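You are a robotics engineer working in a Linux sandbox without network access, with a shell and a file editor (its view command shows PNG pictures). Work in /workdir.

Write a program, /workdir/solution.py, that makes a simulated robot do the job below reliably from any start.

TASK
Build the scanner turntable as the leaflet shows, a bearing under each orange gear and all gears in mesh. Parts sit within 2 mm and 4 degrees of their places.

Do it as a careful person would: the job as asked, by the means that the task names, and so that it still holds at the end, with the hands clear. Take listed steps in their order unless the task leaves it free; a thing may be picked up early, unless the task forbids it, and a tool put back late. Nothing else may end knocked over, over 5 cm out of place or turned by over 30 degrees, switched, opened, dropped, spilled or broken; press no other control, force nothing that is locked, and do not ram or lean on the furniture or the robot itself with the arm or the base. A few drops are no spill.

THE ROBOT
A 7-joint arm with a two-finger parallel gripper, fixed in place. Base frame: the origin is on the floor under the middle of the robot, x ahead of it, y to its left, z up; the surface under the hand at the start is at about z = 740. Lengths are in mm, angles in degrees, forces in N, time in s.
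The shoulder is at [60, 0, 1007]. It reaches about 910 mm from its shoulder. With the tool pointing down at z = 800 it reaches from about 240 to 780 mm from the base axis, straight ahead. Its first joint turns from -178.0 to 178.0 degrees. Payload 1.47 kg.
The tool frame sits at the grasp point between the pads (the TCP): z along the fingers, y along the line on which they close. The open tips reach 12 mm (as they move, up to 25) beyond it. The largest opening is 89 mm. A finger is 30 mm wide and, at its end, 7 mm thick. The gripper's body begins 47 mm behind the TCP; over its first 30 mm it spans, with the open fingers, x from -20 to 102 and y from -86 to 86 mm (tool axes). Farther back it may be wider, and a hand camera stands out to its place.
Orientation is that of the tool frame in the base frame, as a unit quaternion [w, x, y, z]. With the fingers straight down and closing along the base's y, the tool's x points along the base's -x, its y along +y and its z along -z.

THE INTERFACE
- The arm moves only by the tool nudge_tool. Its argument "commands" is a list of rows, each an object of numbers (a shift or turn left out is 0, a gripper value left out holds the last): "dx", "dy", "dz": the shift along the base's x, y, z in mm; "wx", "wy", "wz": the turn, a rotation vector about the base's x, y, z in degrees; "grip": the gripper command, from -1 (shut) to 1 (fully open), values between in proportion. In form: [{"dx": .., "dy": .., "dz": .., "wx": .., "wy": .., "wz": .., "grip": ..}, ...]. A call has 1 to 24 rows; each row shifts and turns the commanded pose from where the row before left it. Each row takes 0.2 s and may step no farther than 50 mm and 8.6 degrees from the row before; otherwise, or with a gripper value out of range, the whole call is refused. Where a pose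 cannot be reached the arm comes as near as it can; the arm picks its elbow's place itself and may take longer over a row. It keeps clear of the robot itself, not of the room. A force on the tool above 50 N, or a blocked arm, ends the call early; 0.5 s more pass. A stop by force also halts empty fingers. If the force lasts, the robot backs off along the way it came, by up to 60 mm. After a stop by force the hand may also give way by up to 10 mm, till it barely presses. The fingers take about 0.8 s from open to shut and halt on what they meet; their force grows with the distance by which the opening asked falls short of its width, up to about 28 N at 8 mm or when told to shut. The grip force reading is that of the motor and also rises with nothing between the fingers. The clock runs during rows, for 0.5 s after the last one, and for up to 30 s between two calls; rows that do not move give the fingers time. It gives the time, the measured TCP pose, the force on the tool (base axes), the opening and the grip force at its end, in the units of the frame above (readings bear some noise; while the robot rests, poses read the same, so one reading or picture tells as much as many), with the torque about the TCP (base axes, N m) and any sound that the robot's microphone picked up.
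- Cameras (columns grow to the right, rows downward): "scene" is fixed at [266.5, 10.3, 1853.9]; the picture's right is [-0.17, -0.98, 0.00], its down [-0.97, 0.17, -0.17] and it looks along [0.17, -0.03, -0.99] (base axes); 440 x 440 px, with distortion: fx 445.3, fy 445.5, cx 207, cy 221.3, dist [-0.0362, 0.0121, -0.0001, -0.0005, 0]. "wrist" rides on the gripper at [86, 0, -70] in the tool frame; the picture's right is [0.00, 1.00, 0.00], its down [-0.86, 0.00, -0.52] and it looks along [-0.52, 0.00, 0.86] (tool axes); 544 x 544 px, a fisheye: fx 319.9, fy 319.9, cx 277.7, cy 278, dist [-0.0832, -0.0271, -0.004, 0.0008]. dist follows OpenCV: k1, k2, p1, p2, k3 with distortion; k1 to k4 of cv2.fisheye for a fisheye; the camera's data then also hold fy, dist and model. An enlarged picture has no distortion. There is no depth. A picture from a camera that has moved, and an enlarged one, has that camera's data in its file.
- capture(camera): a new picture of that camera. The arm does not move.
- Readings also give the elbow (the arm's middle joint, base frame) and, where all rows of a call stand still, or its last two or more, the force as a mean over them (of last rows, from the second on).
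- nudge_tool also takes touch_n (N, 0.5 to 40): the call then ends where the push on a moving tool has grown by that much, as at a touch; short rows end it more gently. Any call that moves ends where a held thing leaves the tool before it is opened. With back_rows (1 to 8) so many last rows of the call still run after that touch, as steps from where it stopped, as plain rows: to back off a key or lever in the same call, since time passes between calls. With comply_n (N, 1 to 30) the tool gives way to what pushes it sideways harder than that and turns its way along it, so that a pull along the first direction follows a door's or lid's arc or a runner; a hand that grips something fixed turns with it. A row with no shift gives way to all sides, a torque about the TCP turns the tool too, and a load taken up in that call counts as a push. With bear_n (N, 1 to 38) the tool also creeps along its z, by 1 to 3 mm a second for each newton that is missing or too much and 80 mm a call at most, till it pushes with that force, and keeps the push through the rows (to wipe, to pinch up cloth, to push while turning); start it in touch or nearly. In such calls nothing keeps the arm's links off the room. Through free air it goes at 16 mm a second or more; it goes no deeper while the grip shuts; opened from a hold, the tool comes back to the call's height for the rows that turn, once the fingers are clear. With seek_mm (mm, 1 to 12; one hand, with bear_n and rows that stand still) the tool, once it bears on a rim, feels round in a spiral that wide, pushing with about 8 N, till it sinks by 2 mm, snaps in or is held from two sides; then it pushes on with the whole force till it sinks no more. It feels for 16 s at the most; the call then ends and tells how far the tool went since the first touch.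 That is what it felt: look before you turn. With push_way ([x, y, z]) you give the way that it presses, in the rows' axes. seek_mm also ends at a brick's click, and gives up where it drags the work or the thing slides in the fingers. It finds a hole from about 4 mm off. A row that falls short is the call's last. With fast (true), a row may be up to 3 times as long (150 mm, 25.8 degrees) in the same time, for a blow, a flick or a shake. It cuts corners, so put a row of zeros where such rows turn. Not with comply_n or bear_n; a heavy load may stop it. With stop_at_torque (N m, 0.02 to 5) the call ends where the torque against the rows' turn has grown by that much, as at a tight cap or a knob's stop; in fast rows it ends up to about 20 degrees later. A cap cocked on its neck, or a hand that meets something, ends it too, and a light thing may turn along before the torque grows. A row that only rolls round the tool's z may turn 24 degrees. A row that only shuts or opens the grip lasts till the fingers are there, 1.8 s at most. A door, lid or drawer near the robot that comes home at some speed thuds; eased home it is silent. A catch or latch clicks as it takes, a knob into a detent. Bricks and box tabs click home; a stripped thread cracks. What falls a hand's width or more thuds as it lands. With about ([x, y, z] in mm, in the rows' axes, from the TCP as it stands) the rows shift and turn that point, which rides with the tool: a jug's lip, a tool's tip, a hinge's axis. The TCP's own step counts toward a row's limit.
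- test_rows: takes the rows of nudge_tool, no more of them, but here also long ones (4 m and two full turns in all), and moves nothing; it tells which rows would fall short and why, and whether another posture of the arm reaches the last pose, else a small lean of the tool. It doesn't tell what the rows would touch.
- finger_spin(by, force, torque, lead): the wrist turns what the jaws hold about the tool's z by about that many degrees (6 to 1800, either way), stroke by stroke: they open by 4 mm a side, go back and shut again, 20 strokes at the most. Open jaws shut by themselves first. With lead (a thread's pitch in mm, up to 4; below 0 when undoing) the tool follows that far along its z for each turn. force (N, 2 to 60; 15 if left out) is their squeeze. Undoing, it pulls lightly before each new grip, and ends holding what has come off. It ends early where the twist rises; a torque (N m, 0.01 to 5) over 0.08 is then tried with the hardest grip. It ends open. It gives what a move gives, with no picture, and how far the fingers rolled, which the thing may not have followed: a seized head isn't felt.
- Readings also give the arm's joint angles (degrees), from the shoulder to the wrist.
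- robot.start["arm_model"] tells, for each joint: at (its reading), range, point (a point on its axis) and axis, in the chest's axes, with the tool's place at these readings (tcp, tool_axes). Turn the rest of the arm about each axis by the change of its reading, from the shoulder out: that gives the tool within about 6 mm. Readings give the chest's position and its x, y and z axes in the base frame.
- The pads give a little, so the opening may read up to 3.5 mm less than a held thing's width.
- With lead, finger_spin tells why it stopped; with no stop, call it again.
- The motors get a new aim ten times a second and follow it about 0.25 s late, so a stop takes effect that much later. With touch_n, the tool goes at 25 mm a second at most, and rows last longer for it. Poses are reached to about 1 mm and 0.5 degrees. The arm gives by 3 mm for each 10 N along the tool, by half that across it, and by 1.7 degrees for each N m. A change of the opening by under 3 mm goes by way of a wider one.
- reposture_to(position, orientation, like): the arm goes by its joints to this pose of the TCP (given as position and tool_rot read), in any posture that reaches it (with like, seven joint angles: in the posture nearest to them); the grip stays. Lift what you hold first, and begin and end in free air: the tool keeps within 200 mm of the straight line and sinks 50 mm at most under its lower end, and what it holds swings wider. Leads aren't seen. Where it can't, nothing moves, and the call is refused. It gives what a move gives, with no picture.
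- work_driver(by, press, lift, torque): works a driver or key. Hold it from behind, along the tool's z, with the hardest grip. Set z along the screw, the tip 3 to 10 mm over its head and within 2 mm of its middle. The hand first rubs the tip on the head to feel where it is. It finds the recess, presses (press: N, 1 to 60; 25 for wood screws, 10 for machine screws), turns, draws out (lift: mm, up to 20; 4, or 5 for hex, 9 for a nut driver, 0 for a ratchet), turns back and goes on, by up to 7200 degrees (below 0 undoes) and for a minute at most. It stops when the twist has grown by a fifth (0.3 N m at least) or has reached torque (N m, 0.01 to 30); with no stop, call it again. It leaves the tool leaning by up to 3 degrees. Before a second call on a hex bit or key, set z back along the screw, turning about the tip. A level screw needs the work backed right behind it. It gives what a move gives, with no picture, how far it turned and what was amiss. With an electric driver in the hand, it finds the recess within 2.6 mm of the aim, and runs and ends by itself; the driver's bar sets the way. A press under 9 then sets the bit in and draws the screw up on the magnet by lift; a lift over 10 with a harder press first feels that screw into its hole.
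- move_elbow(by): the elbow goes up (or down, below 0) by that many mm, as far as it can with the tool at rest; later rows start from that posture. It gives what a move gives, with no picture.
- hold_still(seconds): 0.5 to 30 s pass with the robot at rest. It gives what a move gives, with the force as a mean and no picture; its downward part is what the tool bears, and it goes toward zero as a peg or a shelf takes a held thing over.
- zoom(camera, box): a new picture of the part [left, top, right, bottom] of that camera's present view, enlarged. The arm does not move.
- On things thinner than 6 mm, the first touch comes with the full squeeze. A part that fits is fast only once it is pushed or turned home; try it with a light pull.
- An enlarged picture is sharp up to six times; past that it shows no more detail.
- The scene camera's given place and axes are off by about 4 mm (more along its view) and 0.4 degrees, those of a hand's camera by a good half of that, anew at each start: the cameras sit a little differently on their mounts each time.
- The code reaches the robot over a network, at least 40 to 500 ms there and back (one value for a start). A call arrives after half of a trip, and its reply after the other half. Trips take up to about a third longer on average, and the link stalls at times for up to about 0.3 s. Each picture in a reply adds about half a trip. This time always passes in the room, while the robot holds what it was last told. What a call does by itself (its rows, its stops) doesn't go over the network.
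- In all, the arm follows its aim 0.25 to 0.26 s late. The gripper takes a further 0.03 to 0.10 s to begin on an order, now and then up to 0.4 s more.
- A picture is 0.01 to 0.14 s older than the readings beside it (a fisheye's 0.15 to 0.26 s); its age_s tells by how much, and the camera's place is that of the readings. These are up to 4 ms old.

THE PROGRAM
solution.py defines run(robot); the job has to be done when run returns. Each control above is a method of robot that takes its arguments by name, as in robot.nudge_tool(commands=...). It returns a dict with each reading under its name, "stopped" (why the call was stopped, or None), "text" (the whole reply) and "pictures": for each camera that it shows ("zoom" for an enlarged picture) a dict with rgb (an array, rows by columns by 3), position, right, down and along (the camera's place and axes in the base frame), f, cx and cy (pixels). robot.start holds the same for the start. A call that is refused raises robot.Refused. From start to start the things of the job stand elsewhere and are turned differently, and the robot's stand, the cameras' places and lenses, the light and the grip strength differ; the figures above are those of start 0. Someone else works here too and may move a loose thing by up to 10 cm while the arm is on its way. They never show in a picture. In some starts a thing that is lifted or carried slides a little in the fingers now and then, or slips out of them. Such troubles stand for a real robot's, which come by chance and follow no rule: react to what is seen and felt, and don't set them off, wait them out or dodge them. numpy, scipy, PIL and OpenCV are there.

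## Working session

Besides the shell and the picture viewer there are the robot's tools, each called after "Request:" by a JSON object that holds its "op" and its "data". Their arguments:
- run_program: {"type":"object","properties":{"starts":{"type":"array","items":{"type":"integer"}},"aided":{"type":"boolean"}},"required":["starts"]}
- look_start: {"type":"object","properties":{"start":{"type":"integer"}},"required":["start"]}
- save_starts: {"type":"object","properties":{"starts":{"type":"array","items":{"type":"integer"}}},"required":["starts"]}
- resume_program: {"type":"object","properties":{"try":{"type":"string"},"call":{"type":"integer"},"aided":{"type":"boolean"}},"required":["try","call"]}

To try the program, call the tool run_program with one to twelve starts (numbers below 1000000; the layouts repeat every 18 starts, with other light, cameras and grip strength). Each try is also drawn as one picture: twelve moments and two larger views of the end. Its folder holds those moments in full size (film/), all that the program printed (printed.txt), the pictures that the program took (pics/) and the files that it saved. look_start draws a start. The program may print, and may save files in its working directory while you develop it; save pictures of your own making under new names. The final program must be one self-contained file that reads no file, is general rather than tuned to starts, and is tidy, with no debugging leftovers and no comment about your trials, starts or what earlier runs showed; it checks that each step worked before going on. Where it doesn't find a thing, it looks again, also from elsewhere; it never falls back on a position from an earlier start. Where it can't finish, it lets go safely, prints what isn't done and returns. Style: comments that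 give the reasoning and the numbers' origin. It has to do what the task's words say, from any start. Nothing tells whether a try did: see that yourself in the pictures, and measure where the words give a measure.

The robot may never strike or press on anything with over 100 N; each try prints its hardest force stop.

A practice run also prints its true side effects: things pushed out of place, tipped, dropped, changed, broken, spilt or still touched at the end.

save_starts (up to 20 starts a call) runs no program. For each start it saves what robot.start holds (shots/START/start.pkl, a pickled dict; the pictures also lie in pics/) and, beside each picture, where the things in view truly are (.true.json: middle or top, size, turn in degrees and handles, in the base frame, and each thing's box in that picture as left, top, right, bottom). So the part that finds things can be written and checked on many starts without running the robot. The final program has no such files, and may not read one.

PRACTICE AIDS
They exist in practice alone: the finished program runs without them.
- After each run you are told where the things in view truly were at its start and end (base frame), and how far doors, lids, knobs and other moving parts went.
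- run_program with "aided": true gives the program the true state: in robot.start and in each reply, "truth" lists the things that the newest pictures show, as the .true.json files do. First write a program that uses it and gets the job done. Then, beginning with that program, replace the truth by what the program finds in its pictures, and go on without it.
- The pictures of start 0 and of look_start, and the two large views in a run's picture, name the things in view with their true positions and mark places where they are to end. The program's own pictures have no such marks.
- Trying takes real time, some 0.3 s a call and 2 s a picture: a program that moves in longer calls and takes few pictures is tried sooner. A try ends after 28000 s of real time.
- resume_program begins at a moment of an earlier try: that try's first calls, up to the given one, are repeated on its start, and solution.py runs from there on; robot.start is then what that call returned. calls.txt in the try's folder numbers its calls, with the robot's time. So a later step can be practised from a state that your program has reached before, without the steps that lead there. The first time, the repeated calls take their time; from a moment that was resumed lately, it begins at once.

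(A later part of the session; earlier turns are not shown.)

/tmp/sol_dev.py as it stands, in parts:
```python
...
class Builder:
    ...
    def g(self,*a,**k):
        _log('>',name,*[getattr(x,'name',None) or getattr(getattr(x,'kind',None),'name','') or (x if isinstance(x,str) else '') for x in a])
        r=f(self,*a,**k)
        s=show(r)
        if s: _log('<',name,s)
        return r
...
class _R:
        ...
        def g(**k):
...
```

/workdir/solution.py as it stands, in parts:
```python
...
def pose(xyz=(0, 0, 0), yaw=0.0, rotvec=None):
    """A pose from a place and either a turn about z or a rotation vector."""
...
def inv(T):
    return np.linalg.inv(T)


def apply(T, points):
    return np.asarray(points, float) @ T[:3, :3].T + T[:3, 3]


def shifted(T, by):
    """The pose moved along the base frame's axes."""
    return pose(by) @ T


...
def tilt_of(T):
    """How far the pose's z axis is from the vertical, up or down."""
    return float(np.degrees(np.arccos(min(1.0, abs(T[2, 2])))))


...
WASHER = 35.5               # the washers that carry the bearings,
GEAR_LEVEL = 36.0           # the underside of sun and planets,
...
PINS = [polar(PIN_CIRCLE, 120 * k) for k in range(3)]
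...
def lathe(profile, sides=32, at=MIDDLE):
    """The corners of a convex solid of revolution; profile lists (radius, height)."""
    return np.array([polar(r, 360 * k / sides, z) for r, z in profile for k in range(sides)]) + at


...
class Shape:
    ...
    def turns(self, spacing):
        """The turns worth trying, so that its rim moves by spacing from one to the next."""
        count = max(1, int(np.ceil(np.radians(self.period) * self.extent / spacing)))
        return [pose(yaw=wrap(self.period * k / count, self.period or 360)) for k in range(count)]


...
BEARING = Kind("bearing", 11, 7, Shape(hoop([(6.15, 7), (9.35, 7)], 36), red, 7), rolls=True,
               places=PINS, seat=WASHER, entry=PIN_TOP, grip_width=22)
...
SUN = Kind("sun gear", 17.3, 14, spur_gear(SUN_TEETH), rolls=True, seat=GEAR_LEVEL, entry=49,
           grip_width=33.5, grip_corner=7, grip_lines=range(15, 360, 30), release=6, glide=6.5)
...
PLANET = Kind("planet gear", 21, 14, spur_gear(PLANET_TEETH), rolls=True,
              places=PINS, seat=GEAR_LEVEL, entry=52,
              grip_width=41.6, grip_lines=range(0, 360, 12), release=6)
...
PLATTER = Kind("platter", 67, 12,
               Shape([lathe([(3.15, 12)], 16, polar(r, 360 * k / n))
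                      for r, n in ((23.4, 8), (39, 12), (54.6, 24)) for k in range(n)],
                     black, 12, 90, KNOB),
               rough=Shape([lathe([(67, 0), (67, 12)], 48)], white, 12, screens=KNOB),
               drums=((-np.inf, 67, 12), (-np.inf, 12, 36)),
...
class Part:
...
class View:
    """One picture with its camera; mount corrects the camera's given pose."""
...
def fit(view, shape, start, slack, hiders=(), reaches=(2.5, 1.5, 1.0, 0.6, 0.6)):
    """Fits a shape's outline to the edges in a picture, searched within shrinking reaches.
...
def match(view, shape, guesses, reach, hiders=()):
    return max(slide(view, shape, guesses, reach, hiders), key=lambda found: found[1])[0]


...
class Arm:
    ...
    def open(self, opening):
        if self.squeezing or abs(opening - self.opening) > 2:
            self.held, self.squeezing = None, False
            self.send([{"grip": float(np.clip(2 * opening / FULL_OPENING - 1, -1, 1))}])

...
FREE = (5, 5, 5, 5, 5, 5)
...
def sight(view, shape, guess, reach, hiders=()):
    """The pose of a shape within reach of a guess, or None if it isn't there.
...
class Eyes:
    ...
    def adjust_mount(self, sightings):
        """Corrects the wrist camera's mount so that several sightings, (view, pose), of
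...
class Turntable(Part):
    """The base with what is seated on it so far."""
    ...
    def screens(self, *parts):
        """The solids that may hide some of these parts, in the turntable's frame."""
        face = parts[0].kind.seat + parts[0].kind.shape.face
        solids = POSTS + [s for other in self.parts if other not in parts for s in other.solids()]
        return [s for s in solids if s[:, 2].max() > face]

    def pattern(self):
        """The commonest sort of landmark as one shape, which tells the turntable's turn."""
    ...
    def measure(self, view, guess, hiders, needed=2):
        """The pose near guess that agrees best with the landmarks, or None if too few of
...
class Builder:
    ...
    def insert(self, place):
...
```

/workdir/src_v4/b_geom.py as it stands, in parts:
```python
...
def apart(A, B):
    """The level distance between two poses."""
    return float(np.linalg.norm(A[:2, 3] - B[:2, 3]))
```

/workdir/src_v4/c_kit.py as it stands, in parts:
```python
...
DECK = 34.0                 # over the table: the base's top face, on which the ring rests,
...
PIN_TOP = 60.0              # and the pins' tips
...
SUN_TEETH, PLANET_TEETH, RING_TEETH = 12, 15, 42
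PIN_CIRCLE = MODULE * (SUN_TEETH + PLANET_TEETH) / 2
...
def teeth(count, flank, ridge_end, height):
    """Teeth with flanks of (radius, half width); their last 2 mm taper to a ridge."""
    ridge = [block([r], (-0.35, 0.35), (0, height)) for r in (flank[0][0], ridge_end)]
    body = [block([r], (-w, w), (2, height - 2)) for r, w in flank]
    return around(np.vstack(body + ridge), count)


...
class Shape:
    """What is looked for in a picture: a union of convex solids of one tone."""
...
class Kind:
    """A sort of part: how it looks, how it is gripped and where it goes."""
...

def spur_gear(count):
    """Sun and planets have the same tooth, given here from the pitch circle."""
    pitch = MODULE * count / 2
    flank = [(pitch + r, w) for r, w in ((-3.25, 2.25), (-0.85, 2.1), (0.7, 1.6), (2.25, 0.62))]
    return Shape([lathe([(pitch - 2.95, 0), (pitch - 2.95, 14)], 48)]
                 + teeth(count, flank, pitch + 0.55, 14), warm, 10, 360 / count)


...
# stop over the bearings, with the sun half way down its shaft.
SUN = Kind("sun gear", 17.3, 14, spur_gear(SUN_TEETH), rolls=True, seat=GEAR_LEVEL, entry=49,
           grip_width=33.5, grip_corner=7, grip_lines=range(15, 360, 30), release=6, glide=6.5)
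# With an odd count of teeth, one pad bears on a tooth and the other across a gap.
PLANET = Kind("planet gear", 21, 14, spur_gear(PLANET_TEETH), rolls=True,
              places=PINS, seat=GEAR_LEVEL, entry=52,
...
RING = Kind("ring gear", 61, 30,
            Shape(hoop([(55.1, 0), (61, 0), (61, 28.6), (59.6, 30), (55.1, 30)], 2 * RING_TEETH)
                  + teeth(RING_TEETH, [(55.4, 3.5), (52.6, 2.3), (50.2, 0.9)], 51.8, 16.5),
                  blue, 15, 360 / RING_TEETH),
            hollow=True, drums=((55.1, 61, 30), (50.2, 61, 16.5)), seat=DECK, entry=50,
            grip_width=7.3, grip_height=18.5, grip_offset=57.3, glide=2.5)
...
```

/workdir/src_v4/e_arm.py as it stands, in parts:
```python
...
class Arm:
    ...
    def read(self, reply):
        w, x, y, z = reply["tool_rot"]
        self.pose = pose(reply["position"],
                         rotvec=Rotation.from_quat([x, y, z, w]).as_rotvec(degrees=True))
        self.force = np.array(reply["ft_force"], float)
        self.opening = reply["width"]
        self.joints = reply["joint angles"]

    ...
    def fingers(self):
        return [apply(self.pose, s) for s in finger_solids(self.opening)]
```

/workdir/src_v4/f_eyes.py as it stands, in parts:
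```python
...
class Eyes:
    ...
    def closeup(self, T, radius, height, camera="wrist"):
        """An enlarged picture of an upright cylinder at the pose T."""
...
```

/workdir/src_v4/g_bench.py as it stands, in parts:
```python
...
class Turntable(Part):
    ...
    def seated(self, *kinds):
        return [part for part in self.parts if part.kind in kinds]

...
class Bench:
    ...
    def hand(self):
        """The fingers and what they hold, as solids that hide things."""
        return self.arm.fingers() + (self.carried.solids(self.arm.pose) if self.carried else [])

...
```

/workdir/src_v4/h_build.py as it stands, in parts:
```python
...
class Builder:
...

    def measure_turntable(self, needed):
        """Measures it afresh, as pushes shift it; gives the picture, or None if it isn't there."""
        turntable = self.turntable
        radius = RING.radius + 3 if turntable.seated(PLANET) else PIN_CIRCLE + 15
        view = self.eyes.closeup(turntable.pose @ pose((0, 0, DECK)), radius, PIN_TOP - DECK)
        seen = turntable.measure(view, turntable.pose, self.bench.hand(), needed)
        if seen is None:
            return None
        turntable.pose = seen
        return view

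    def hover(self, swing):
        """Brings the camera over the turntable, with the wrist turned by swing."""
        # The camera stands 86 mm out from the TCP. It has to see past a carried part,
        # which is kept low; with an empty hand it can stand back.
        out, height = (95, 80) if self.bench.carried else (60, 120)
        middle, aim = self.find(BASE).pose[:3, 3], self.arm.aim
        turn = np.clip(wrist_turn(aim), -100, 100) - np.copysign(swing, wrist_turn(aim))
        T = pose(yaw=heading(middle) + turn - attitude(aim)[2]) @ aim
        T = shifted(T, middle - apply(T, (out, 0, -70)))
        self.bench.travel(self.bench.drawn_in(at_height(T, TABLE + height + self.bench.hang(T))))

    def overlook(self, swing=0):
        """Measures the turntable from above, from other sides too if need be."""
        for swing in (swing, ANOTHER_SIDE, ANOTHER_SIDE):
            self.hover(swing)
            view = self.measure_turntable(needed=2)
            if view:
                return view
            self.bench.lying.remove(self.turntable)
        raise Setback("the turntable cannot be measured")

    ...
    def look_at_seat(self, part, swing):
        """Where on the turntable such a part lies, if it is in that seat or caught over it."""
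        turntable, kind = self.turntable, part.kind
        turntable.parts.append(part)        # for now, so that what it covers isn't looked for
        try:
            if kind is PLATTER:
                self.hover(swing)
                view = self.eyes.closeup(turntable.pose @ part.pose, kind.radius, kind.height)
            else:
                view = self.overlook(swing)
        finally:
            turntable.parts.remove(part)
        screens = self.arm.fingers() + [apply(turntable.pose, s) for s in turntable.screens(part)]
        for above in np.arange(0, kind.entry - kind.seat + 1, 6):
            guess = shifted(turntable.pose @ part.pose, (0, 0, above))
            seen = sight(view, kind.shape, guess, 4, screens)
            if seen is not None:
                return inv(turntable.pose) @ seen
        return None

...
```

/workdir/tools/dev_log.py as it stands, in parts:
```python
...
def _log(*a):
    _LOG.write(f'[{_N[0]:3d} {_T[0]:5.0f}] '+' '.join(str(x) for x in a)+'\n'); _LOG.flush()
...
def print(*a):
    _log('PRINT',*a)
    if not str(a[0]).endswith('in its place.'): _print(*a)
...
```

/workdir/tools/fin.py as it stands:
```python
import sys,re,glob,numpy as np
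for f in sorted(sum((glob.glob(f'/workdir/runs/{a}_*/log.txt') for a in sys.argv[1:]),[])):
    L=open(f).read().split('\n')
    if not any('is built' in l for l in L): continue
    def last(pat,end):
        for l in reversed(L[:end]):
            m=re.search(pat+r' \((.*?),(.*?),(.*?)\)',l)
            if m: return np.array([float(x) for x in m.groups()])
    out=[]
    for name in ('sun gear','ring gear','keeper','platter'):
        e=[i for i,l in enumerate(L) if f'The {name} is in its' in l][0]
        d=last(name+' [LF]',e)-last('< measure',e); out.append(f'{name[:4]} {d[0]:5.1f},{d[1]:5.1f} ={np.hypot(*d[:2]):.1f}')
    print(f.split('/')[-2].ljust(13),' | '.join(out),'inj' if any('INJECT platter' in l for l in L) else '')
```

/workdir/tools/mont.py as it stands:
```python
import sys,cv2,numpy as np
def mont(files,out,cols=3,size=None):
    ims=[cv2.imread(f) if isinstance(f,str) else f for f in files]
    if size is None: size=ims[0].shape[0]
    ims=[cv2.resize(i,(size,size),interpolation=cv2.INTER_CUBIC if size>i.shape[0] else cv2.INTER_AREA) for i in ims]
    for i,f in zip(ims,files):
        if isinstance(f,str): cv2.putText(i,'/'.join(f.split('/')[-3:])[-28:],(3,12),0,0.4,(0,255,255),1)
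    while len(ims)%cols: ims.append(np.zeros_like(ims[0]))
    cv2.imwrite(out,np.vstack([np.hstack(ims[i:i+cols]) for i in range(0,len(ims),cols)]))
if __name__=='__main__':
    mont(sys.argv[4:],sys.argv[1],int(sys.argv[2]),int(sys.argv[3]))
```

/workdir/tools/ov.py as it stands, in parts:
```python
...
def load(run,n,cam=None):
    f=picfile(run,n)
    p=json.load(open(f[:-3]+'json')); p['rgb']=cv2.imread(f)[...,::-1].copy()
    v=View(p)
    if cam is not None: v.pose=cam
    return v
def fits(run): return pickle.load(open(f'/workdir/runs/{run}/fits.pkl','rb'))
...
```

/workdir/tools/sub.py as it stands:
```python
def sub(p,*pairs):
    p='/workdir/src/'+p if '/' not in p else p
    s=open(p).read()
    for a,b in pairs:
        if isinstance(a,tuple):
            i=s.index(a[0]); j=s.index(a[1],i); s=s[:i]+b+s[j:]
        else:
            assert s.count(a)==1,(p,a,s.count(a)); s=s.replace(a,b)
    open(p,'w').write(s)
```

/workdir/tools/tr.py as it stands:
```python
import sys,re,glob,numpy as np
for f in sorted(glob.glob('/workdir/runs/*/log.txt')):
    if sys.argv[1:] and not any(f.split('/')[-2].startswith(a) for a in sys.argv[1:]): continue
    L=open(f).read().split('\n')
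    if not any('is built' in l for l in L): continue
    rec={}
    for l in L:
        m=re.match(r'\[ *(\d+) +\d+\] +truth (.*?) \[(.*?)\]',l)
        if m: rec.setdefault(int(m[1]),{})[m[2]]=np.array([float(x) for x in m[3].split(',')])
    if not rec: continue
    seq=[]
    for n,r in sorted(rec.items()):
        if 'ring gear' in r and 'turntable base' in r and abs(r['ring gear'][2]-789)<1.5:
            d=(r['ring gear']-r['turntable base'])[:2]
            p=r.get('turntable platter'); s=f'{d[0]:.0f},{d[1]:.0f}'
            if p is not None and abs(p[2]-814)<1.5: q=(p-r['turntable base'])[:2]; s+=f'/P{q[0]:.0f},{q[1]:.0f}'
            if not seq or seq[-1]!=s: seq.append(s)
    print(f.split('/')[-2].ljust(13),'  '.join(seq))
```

View /workdir/view/strip.png

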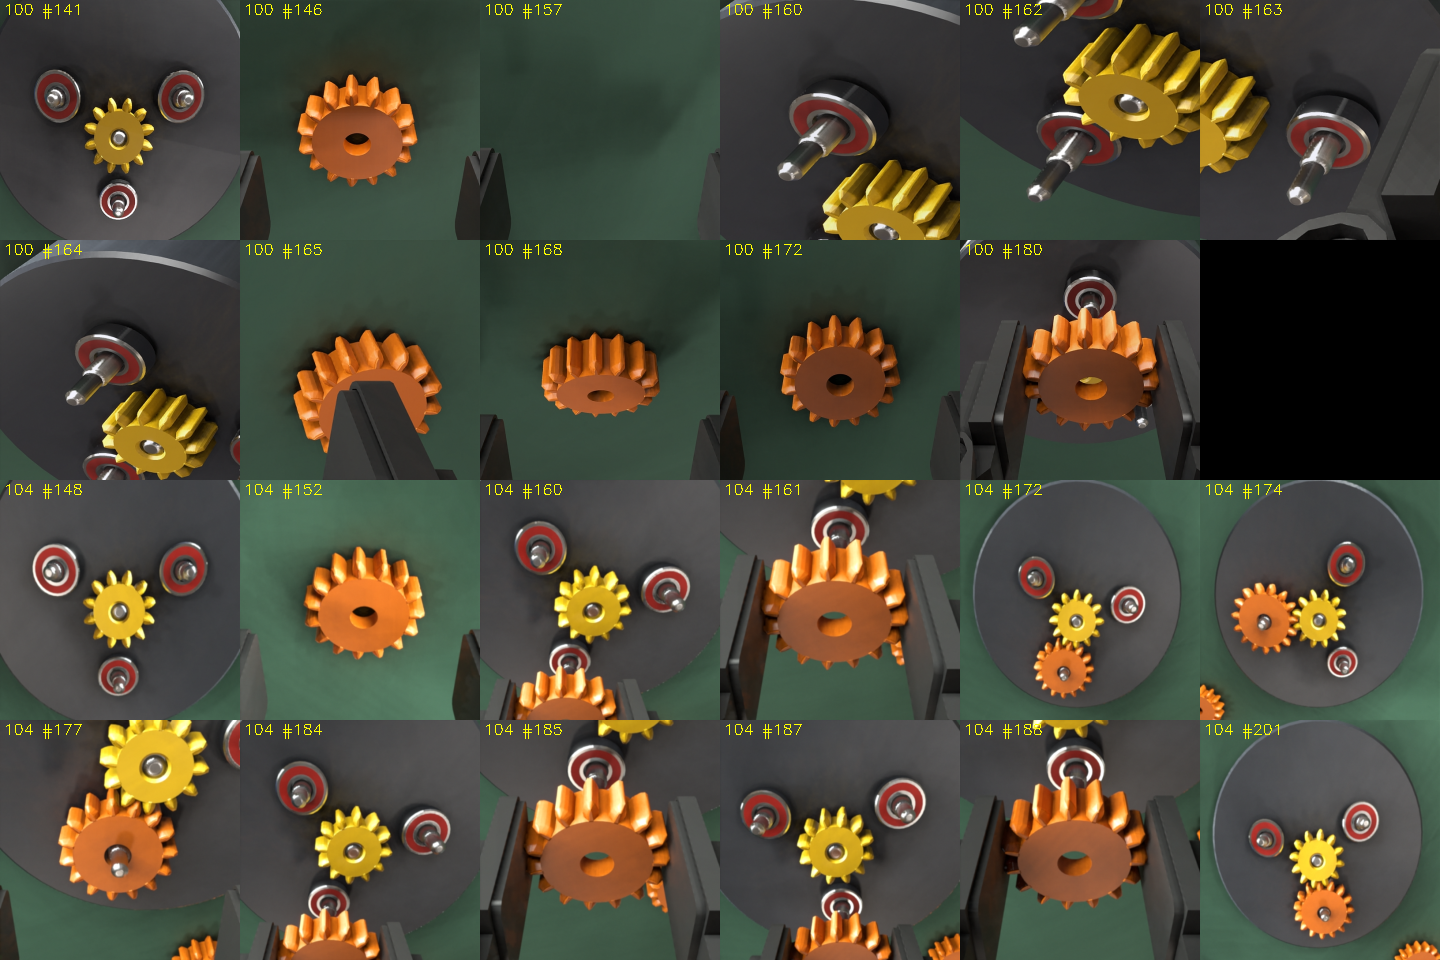

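```bash
cd /workdir && cat > tools/off104.py <<'E'
import sys,glob,json,cv2,numpy as np
sys.path.insert(0,'/workdir')
from solution import *
D='/workdir/runs/034_start104/pics/'
def V(n,m=None):
    j=json.load(open(f'{D}{n:03d}_zoom.json')); j['rgb']=cv2.imread(f'{D}{n:03d}_zoom.png')[...,::-1]; return View(j,m)
ns=[int(f[-12:-9]) for f in sorted(glob.glob(D+'*_zoom.png'))]
P=pose((653,-98,740),18); S=[]
for n in ns[1:5]:
    v=V(n); g=match(v,PLATTER.rough,[P],30); g=match(v,PLATTER.shape,[g@t for t in PLATTER.shape.turns(2)],8); T,s=fit(v,PLATTER.shape,g,FREE); S.append((v,T))
e=Eyes.__new__(Eyes); e.mounts={}; print(e.adjust_mount(S)); m=e.mounts['wrist']
p=lambda T:f'{T[:3,3].round(2)} tilt {tilt_of(T):.1f}'
tt=Turntable(); tt.parts=[Part(BEARING,pose(q+(0,0,WASHER))) for q in PINS]+[Part(SUN,pose((0,0,GEAR_LEVEL)))]
v=V(148,m); pat=tt.pattern(); g=match(v,pat,[pose((554,81,740))@t for t in pat.turns(2)],10); tt.pose=tt.measure(v,g,[]); print(p(tt.pose))
rim=lathe([(21,0)],8)
for n in (148,172,174,201):
    v=V(n,m); tt.pose=tt.measure(v,tt.pose,[]); print(n,'base',p(tt.pose))
    for part in tt.parts:
        T,s=fit(v,part.kind.shape,tt.pose@part.pose,FREE,[apply(tt.pose,x) for x in tt.screens(part)])
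        if s>.55: print('   ',part.kind.name,p(inv(part.pose)@inv(tt.pose)@T),round(s,2))
    for q in PINS:
        part=Part(PLANET,pose(q+(0,0,GEAR_LEVEL))); scr=[apply(tt.pose,x) for x in tt.screens(part)]
        for above in (0,6):
            T=sight(v,PLANET.shape,shifted(tt.pose@part.pose,(0,0,above)),4,scr)
            if T is not None: d=inv(part.pose)@inv(tt.pose)@T; print('    planet',above,p(d),'rim',apply(d,rim)[:,2].max().round(1),round(fit(v,PLANET.shape,T,FREE,scr)[1],2))
E
python3 tools/off104.py; python3 - <<'E'
import cv2,numpy as np
D='/workdir/runs/034_start104/pics/'
a=cv2.imread(D+'174_zoom.png')[190:390,60:340]; b=cv2.imread(D+'177_zoom.png'); c=cv2.imread(D+'201_zoom.png')[240:520,170:370]
r=lambda x:cv2.resize(x,(int(x.shape[1]*480/x.shape[0]),480),interpolation=cv2.INTER_CUBIC)
cv2.imwrite('/workdir/view/p104.png',np.hstack([r(a),r(b),r(c)]))
E
```

```text
True
[552.62  80.61 740.  ] tilt 0.0
148 base [552.62  80.61 740.  ] tilt 0.0
    bearing [ 0.19 -0.12 -0.62] tilt 0.7 1.0
    bearing [-0.12  0.42 -0.6 ] tilt 0.6 1.0
    bearing [ 0.03 -0.12 -0.26] tilt 1.4 1.0
    sun gear [-0.59  0.17  0.93] tilt 4.3 0.77
172 base [553.01  80.7  740.  ] tilt 0.0
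    bearing [ 0.22 -0.2  -0.32] tilt 0.8 1.0
    bearing [-0.45 -0.01 -0.66] tilt 1.4 1.0
    sun gear [-0.24  0.7   2.25] tilt 2.0 0.7
    planet 0 [-0.37  0.67  1.65] tilt 2.9 rim 2.7 0.88
    planet 6 [-0.24  0.9   2.3 ] tilt 2.8 rim 3.3 0.88
174 base [553.03  80.74 740.  ] tilt 0.0
    bearing [ 0.61 -0.3  -1.26] tilt 0.9 0.96
    bearing [-0.21  0.02 -0.51] tilt 0.5 1.0
    sun gear [-0.78  0.39  2.55] tilt 4.8 0.67
    planet 0 [-0.31  0.74  2.02] tilt 2.7 rim 3.0 0.92
    planet 6 [-0.28  0.87  2.57] tilt 2.9 rim 3.6 0.91
201 base [552.64  80.61 740.  ] tilt 0.0
    bearing [ 0.05 -0.12 -0.69] tilt 0.6 1.0
    bearing [-0.71  0.21 -1.27] tilt 1.9 1.0
    sun gear [0.24 0.25 1.91] tilt 0.6 0.59
    planet 0 [-0.6   1.    1.24] tilt 3.3 rim 2.4 0.84
    planet 6 [-0.46  1.21  1.89] tilt 3.3 rim 3.0 0.84
```

View /workdir/view/p104.png

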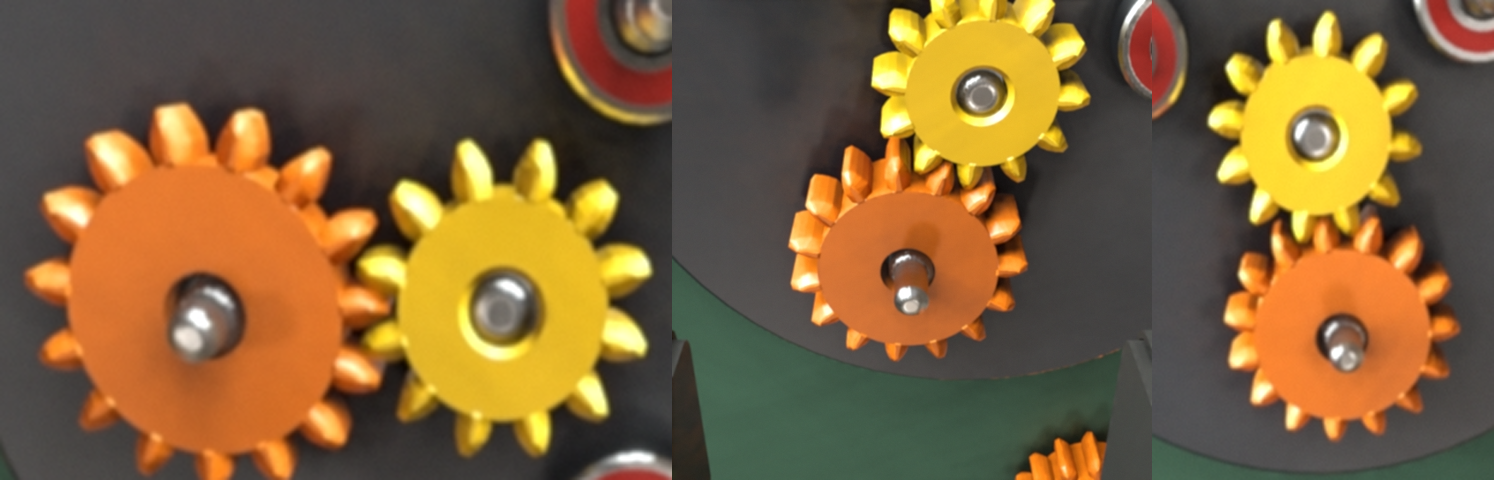

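```bash
cd /workdir && python3 - <<'E'
import sys; sys.path.insert(0,'tools')
from sub import sub
sub('h_build.py',
(('        turntable.parts.append(part)        # for now','            guess = shifted(turntable.pose @ part.pose, (0, 0, above))'),
'''        turntable.parts.append(part)        # for now, so that what it covers isn't looked for
        try:
            if kind is PLATTER:
                self.hover(swing)
            else:
                self.overlook(swing)
        finally:
            turntable.parts.remove(part)
        # Its height is told by its size, so it gets a close-up in which blur counts for little.
        descent = kind.entry - kind.seat
        view = self.eyes.closeup(turntable.pose @ part.pose, kind.radius + 3, kind.height + descent)
        screens = self.arm.fingers() + [apply(turntable.pose, s) for s in turntable.screens(part)]
        for above in np.arange(0, descent + 1, 6):
'''),
(('    def measure_turntable(self, needed):','    def hover(self, swing):'),
'''    def measure_turntable(self, needed):
        """Measures it afresh, as pushes shift it; tells whether it is still there."""
        turntable = self.turntable
        radius = RING.radius + 3 if turntable.seated(PLANET) else PIN_CIRCLE + 15
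        view = self.eyes.closeup(turntable.pose @ pose((0, 0, DECK)), radius, PIN_TOP - DECK)
        seen = turntable.measure(view, turntable.pose, self.bench.hand(), needed)
        if seen is not None:
            turntable.pose = seen
        return seen is not None

'''),
('''            view = self.measure_turntable(needed=2)
            if view:
                return view
''','''            if self.measure_turntable(needed=2):
                return
'''))
E
cat > tools/dev_seat.py <<'E'

_ls0=Builder.look_at_seat
def _ls(self,part,swing):
    s=_ls0(self,part,swing); k=part.kind
    F=[f for f in _FITS if f['slack'] is FREE][-1]; d=inv(part.pose)@inv(self.turntable.pose)@F['T']
    _log('SEAT',k.name.split()[0],'None' if s is None else f"{apart(s,part.pose):.1f}",f"{d[2,3]:.1f} {apply(d,lathe([(k.radius,0)],8))[:,2].max():.1f} {F['share']:.2f}")
    return s
Builder.look_at_seat=_ls
E
cat > tools/seat.py <<'E'
import sys,glob,re
for f in sorted(glob.glob(f'/workdir/runs/{sys.argv[1]}_*/log.txt')):
    print(f.split('/')[-2],' | '.join(l.split('SEAT ')[1][:4]+' '+' '.join(l.split('SEAT ')[1].split()[1:]) for l in open(f) if 'SEAT ' in l))
E
awk 'length>100{print FILENAME": "FNR": "length}' src/*.py; bash tools/build.sh tools/dev_log.py tools/dev_seat.py
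```

```text
(no output)
```

Request:
{"op": "run_program", "data": {"starts": [104,53,54,55], "aided": true}}

```text
start 104: the program ran to its end; ended at 408 s after 282 calls; force stops 0; side effects: none; picture: runs/035_start104/film.png
truly, at the start (base frame, mm): turntable base middle [554.0, 81.0, 770.0], turned -90.0 degrees; ball bearing middle [323.0, 135.0, 743.0], turned -82.0 degrees; planet gear middle [427.0, 138.0, 747.0], turned 61.0 degrees; ball bearing middle [334.0, -191.0, 743.0], turned 44.0 degrees; planet gear middle [475.0, -240.0, 747.0], turned -4.0 degrees; ball bearing middle [574.0, 284.0, 743.0], turned 19.0 degrees; planet gear middle [523.0, -74.0, 747.0], turned -114.0 degrees; sun gear middle [465.0, 251.0, 747.0], turned -84.0 degrees; ring gear middle [694.0, 276.0, 755.0], turned -122.0 degrees; gear keeper middle [342.0, -50.0, 744.0], turned 140.0 degrees; turntable platter middle [653.0, -98.0, 758.0], turned 18.0 degrees; leaflet middle [867.0, -43.0, 873.0], turned -90.0 degrees
truly, at the end (base frame, mm): turntable base middle [554.0, 81.0, 770.0], turned -90.0 degrees; turntable platter middle [554.0, 81.0, 814.0], turned 45.0 degrees; leaflet middle [867.0, -43.0, 873.0], turned -90.0 degrees
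Trying again: the planet gear is not where it was.
The turntable is built.
calls 282 t 408.2 cpu 16

start 53: the program ran to its end; ended at 502 s after 283 calls; force stops 0; side effects: none; picture: runs/035_start53/film.png
truly, at the start (base frame, mm): turntable base middle [491.0, 98.0, 770.0], turned 91.0 degrees; ball bearing middle [391.0, 46.0, 743.0], turned -173.0 degrees; planet gear middle [479.0, -204.0, 747.0], turned 36.0 degrees; ball bearing middle [387.0, 141.0, 743.0], turned 47.0 degrees; planet gear middle [494.0, -32.0, 747.0], turned 72.0 degrees; ball bearing middle [690.0, 3.0, 743.0], turned 103.0 degrees; planet gear middle [457.0, -107.0, 747.0], turned -161.0 degrees; sun gear middle [612.0, 87.0, 747.0], turned 91.0 degrees; ring gear middle [582.0, 264.0, 755.0], turned -177.0 degrees; gear keeper middle [421.0, 312.0, 744.0], turned 15.0 degrees; turntable platter middle [663.0, -125.0, 758.0], turned 25.0 degrees
truly, at the end (base frame, mm): turntable base middle [491.0, 97.0, 770.0], turned 92.0 degrees; turntable platter middle [492.0, 98.0, 814.0], turned 46.0 degrees; leaflet middle [865.0, 58.0, 873.0], turned -90.0 degrees
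The turntable is built.
calls 283 t 502.0 cpu 15

start 54: the program ran to its end; ended at 413 s after 273 calls; force stops 0; side effects: none; picture: runs/035_start54/film.png
truly, at the start (base frame, mm): turntable base middle [569.0, 20.0, 770.0], turned 88.0 degrees; ball bearing middle [507.0, 290.0, 743.0], turned 14.0 degrees; planet gear middle [308.0, -276.0, 747.0], turned -132.0 degrees; ball bearing middle [511.0, -325.0, 743.0], turned 72.0 degrees; planet gear middle [524.0, -244.0, 747.0], turned 104.0 degrees; ball bearing middle [425.0, -25.0, 743.0], turned -30.0 degrees; planet gear middle [499.0, -124.0, 747.0], turned 174.0 degrees; sun gear middle [416.0, 179.0, 747.0], turned 13.0 degrees; ring gear middle [676.0, 279.0, 755.0], turned 176.0 degrees; gear keeper middle [362.0, 63.0, 744.0], turned -13.0 degrees; turntable platter middle [658.0, -235.0, 758.0], turned 20.0 degrees
truly, at the end (base frame, mm): turntable base middle [569.0, 20.0, 770.0], turned 88.0 degrees; turntable platter middle [570.0, 19.0, 814.0], turned 54.0 degrees; leaflet middle [859.0, -30.0, 873.0], turned -90.0 degrees
The turntable is built.
calls 273 t 413.0 cpu 17

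start 55: the program ran to its end; ended at 474 s after 283 calls; force stops 0; side effects: none; picture: runs/035_start55/film.png
truly, at the start (base frame, mm): turntable base middle [563.0, 100.0, 770.0], turned 178.0 degrees; ball bearing middle [343.0, 243.0, 743.0], turned 83.0 degrees; planet gear middle [484.0, -52.0, 747.0], turned 164.0 degrees; ball bearing middle [684.0, 18.0, 743.0], turned 130.0 degrees; planet gear middle [370.0, -107.0, 747.0], turned -97.0 degrees; ball bearing middle [410.0, 167.0, 743.0], turned -96.0 degrees; planet gear middle [403.0, -205.0, 747.0], turned -101.0 degrees; sun gear middle [558.0, 250.0, 747.0], turned 100.0 degrees; ring gear middle [590.0, 374.0, 755.0], turned -65.0 degrees; gear keeper middle [697.0, 186.0, 744.0], turned -94.0 degrees; turntable platter middle [656.0, -108.0, 758.0], turned 25.0 degrees; stepper driver middle [516.0, -369.0, 756.0], turned -93.0 degrees; stepper driver middle [518.0, -428.0, 756.0], turned -96.0 degrees; stepper driver middle [564.0, -370.0, 756.0], turned -86.0 degrees; antistatic pad middle [540.0, -400.0, 742.0], turned -90.0 degrees; stepper driver middle [563.0, -430.0, 756.0], turned -83.0 degrees
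truly, at the end (base frame, mm): turntable base middle [564.0, 100.0, 770.0], turned 178.0 degrees; turntable platter middle [564.0, 100.0, 814.0], turned 38.0 degrees; leaflet middle [868.0, 67.0, 873.0], turned -91.0 degrees
The turntable is built.
calls 283 t 473.8 cpu 15
```

```bash
cd /workdir && python3 tools/seat.py 035; python3 tools/fin.py 035; python3 tools/tr.py 035; python3 tools/ov.py 035_start104 3 420 $(grep -B3 "SEAT" runs/035_start104/log.txt | grep -E "fit .* F " | sed 's/.*#//' | sed -n '3,8p')
```

```text
035_start104 bear 0.3 -0.3 -0.3 1.00 | bear 0.2 -0.1 -0.1 1.00 | bear 0.4 0.2 0.6 1.00 | sun  0.4 0.8 1.3 0.94 | plan 0.4 0.3 0.6 0.95 | plan 0.7 -0.1 0.4 0.97 | plan 0.6 -0.2 -0.2 0.89 | ring 0.5 -0.1 1.1 0.84 | keep 0.2 0.2 0.5 0.94 | plat 0.5 0.1 0.2 1.00
035_start53 bear 0.2 -0.2 -0.2 0.98 | bear 0.1 -0.0 0.0 1.00 | bear 0.3 -0.3 -0.2 1.00 | sun  0.6 1.3 1.3 0.98 | plan 0.2 0.1 0.3 0.99 | plan 0.2 -0.3 0.1 0.98 | plan 0.3 -0.1 0.2 0.99 | ring 0.8 -0.0 0.3 0.94 | keep 0.1 -0.0 0.1 1.00 | plat 0.6 -0.1 -0.1 1.00
035_start54 bear 0.3 -0.3 -0.3 1.00 | bear 0.2 -0.4 -0.3 1.00 | bear 0.1 0.2 0.2 1.00 | sun  0.3 1.5 1.6 0.99 | plan 0.2 0.1 0.2 1.00 | plan 0.4 0.1 0.5 0.99 | plan 0.4 -0.1 0.2 1.00 | ring 0.1 -0.1 0.3 0.93 | keep 0.1 -0.1 0.0 1.00 | plat 0.5 0.0 0.1 1.00
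035_start55 bear 0.0 0.1 0.1 0.98 | bear 0.1 -0.3 -0.1 1.00 | bear 0.3 -0.3 -0.3 1.00 | sun  0.3 1.3 1.4 0.97 | plan 0.4 0.1 0.2 1.00 | plan 0.5 -0.1 0.2 1.00 | plan 0.4 0.2 0.3 0.98 | ring 0.3 -0.2 0.0 0.92 | keep 0.1 0.1 0.1 0.99 | plat 0.2 -0.1 -0.0 1.00
035_start104  sun   -0.3, -0.3 =0.4 | ring   0.1,  0.5 =0.5 | keep  -0.2,  0.0 =0.2 | plat  -0.3, -0.1 =0.3 
035_start53   sun    0.5, -0.2 =0.6 | ring  -0.4, -0.8 =0.8 | keep  -0.0,  0.0 =0.0 | plat   0.0,  0.2 =0.2 
035_start54   sun    0.2, -0.1 =0.3 | ring  -0.1,  0.1 =0.1 | keep  -0.1, -0.0 =0.1 | plat   0.5, -0.0 =0.5 
035_start55   sun   -0.2, -0.2 =0.3 | ring  -0.0,  0.4 =0.4 | keep  -0.1, -0.1 =0.1 | plat   0.2,  0.2 =0.3 
035_start104  0,0  0,1/P0,1  0,0/P0,0
035_start53   0,-1  1,1/P1,1
035_start54   0,-1  0,0  0,-1/P1,-1
035_start55   0,0  0,-1/P0,0
```

View /workdir/view/m.png

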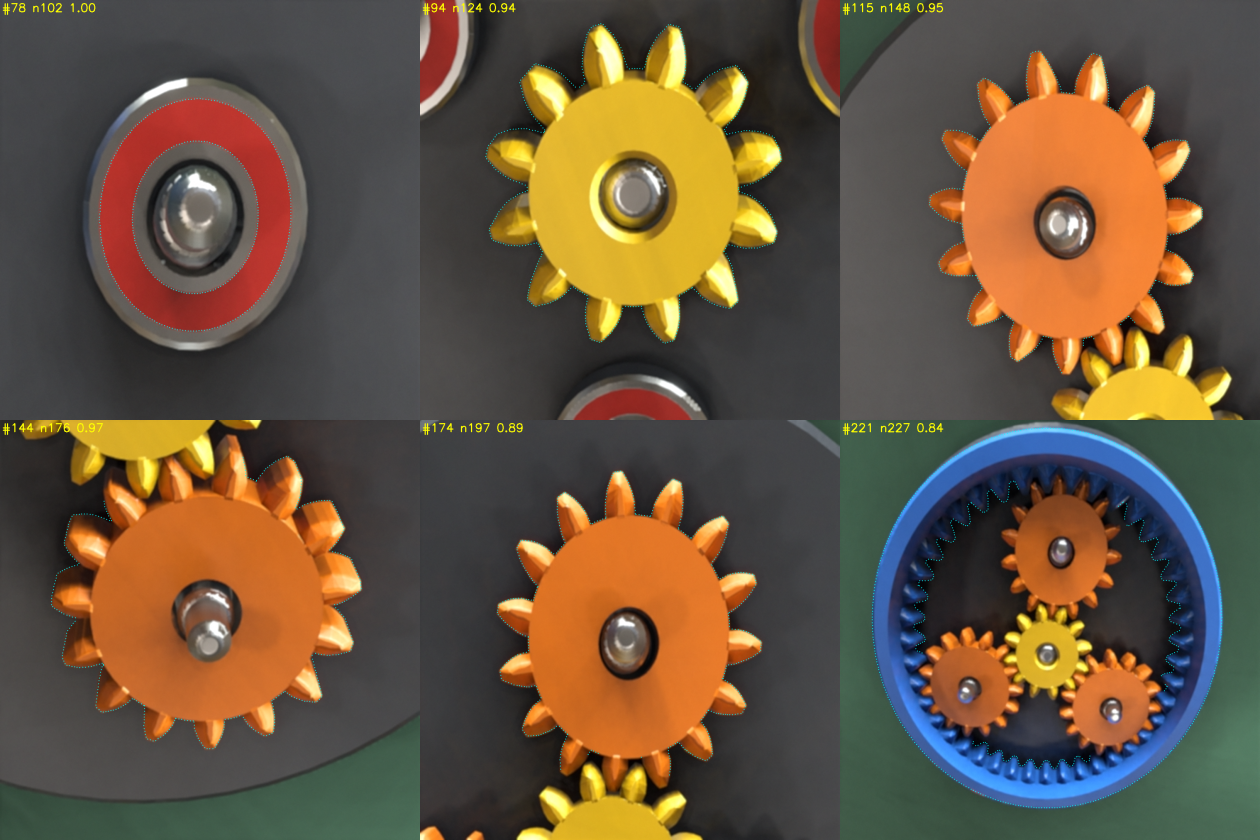

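```bash
cd /workdir && for d in runs/03[25]_*; do echo -n "$(basename $d) truth z: $(grep 'truth sun' $d/log.txt | tail -1 | sed -E 's/.*, ([0-9.]+)\].*/\1/')  free z on the mat: "; grep -E "fit [0-9]+ sun gear F" $d/log.txt | awk '$(NF-1)>0.9' | sed -E 's/.*,([0-9.]+)\) y.*/\1/' | awk '$1<750{printf "%s ",$1}'; echo -n " planets: ";  grep -E "fit [0-9]+ planet gear F" $d/log.txt | awk '$(NF-1)>0.9' | sed -E 's/.*,([0-9.]+)\) y.*/\1/' | awk '$1<750' | tail -3 | xargs; done; sed -n 1,25p tools/ov.py | cut -c1-200
```

```text
032_start47 truth z: 783.0  free z on the mat: 740.28 739.48  planets: 739.43 739.04 739.65
032_start48 truth z: 783.0  free z on the mat: 739.30 740.25  planets: 740.02 740.02 740.20
032_start49 truth z: 783.0  free z on the mat: 738.70 739.96  planets: 739.96 739.65 739.84
032_start50 truth z: 783.0  free z on the mat: 742.77 740.11  planets: 739.97 740.02 740.01
032_start51 truth z: 783.0  free z on the mat: 740.43  planets: 739.94 739.72 738.84
032_start52 truth z: 783.0  free z on the mat: 740.48 740.27  planets: 739.90 739.37 740.34
035_start104 truth z: 783.0  free z on the mat: 739.91 740.53  planets: 739.93 740.24 740.23
035_start53 truth z: 783.0  free z on the mat: 740.46 740.47  planets: 739.93 740.02 740.35
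035_start54 truth z: 783.0  free z on the mat: 740.66 740.65  planets: 739.97 740.02 740.57
035_start55 truth z: 783.0  free z on the mat: 740.45 740.20  planets: 739.87 739.90 740.39
import sys,pickle,json,cv2,numpy as np
sys.path.insert(0,'/workdir'); sys.path.insert(0,'/workdir/tools')
import glob
exec(''.join(open(f).read() for f in sorted(glob.glob('/workdir/src/[a-h]_*.py'))))
from mont import mont
TONES={f.__name__:f for f in (red,warm,blue,white,black,not_green)}
def picfile(run,n):
    calls=[int(l.split()[0]) for l in open(f'/workdir/runs/{run}/calls.txt') if l.split()[3] in('zoom','capture')]
    files=sorted((f for f in glob.glob(f'/workdir/runs/{run}/pics/*.png') if '/000_' not in f),key=lambda f:int(f.split('/')[-1].split('_')[0]))
    return files[calls.index(n)]
def load(run,n,cam=None):
    f=picfile(run,n)
    p=json.load(open(f[:-3]+'json')); p['rgb']=cv2.imread(f)[...,::-1].copy()
    v=View(p)
    if cam is not None: v.pose=cam
    return v
def fits(run): return pickle.load(open(f'/workdir/runs/{run}/fits.pkl','rb'))
def shapes_of(r):
    out=[]
    for sol,name,face,period,scr in r['shapes']:
        out.append([k for k in KINDS if k.name==name][0].shape if sol is None else Shape([np.float64(s) for s in sol],TONES[name],face,period,[np.float64(s) for s in scr]))
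    return out
def draw(v,shapes,T,hiders=(),S=2):
    im=cv2.resize(v.lens['rgb'][...,::-1],None,fx=S,fy=S,interpolation=cv2.INTER_CUBIC)
    for s in shapes:
```

```bash
cd /workdir && cat > tools/t_sun.py <<'E'
import sys; sys.argv=sys.argv[:1]
src=open('/workdir/tools/ov.py').read(); exec(src[:src.index('def draw')])
cases=[]
for run in ('035_start104','035_start53','035_start54','035_start55'):
    F=[r for r in fits(run) if r['shapes'][0][1]=='sun gear' and tuple(r['slack'])==FREE and r['share']>0.85][-3:]
    cases+=[(load(run,r['n'],r['cam']),r) for r in F]
def gear(dr,root,dw):
    p=15; fl=[(p+r+dr,w+dw) for r,w in ((-3.25,2.25),(-0.85,2.1),(0.7,1.6),(2.25,0.62))]
    return Shape([lathe([(p-root,0),(p-root,14)],48)]+teeth(12,fl,p+0.55,14),warm,10,30)
for a in ((0,2.95,0),(0.1,2.85,0),(0,2.8,0),(0.1,2.95,0),(0,2.95,0.08),(0,2.95,-0.08)):
    s=gear(*a); print(a,np.array([fit(v,s,r['start'],FREE,r['hiders'])[0][2,3]-r['start'][2,3] for v,r in cases]).reshape(4,3).T.round(1).tolist())
E
python3 tools/t_sun.py
```

```text
(0, 2.95, 0) [[0.5, 0.5, 0.6, 0.2], [0.3, 0.2, 0.7, 0.2], [0.8, 1.3, 1.5, 1.3]]
(0.1, 2.85, 0) [[-0.3, -0.3, -0.2, -0.7], [-0.3, -0.4, 0.2, -0.4], [-0.4, 0.1, 0.3, 0.1]]
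(0, 2.8, 0) [[0.4, 0.3, 0.5, 0.1], [0.1, -0.1, 0.4, -0.1], [0.2, 0.8, 1.1, 0.9]]
(0.1, 2.95, 0) [[-0.3, -0.3, -0.2, -0.6], [-0.2, -0.1, 0.4, -0.2], [-0.3, 0.4, 0.7, 0.4]]
(0, 2.95, 0.08) [[1.0, 1.0, 1.2, 0.7], [0.5, 0.5, 1.1, 0.6], [1.5, 2.1, 2.4, 2.2]]
(0, 2.95, -0.08) [[0.1, -0.1, 0.0, -0.3], [0.1, -0.1, 0.3, -0.2], [-0.1, 0.4, 0.6, 0.4]]
```

```bash
cd /workdir && python3 - <<'E'
import sys; sys.path.insert(0,'tools')
from sub import sub
sub('c_kit.py',
(('def spur_gear(count):','POSTS = '),
'''def spur_gear(count, radius):
    """Sun and planets have the same tooth, given here by the depth under its tip."""
    flank = [(radius - depth, w) for depth, w in ((5.5, 2.25), (3.1, 2.1), (1.55, 1.6), (0, 0.62))]
    return Shape([lathe([(radius - 5.2, 0), (radius - 5.2, 14)], 48)]
                 + teeth(count, flank, radius - 1.7, 14), warm, 10, 360 / count)


'''),
('''SUN = Kind("sun gear", 17.3, 14, spur_gear(SUN_TEETH), rolls=True, seat=GEAR_LEVEL, entry=49,
''','''SUN = Kind("sun gear", 17.35, 14, spur_gear(SUN_TEETH, 17.35), rolls=True,
           seat=GEAR_LEVEL, entry=49,
'''),
("spur_gear(PLANET_TEETH)","spur_gear(PLANET_TEETH, 21)"))
E
bash tools/build.sh && awk 'length>100{print FNR": "length}' solution.py; grep -nEi "truth|trial|debug|pickle|open\(['\"]|start [0-9]|earlier|\brun(s)?\b" solution.py
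python3 - <<'E'
import ast,re
s=open('/workdir/solution.py').read(); t=ast.parse(s)
names={n.name for n in ast.walk(t) if isinstance(n,(ast.FunctionDef,ast.ClassDef))}|{n.id for n in ast.walk(t) if isinstance(n,ast.Name) and isinstance(n.ctx,ast.Store)}
print('unused:',[n for n in names if len(re.findall(r'\b'+n+r'\b',s))<2])
E
```

```text
625:        """Leaning the hand can flip the wrist into a posture that soon runs out of room."""
1600:def run(robot):
unused: ['run', '__post_init__']
```

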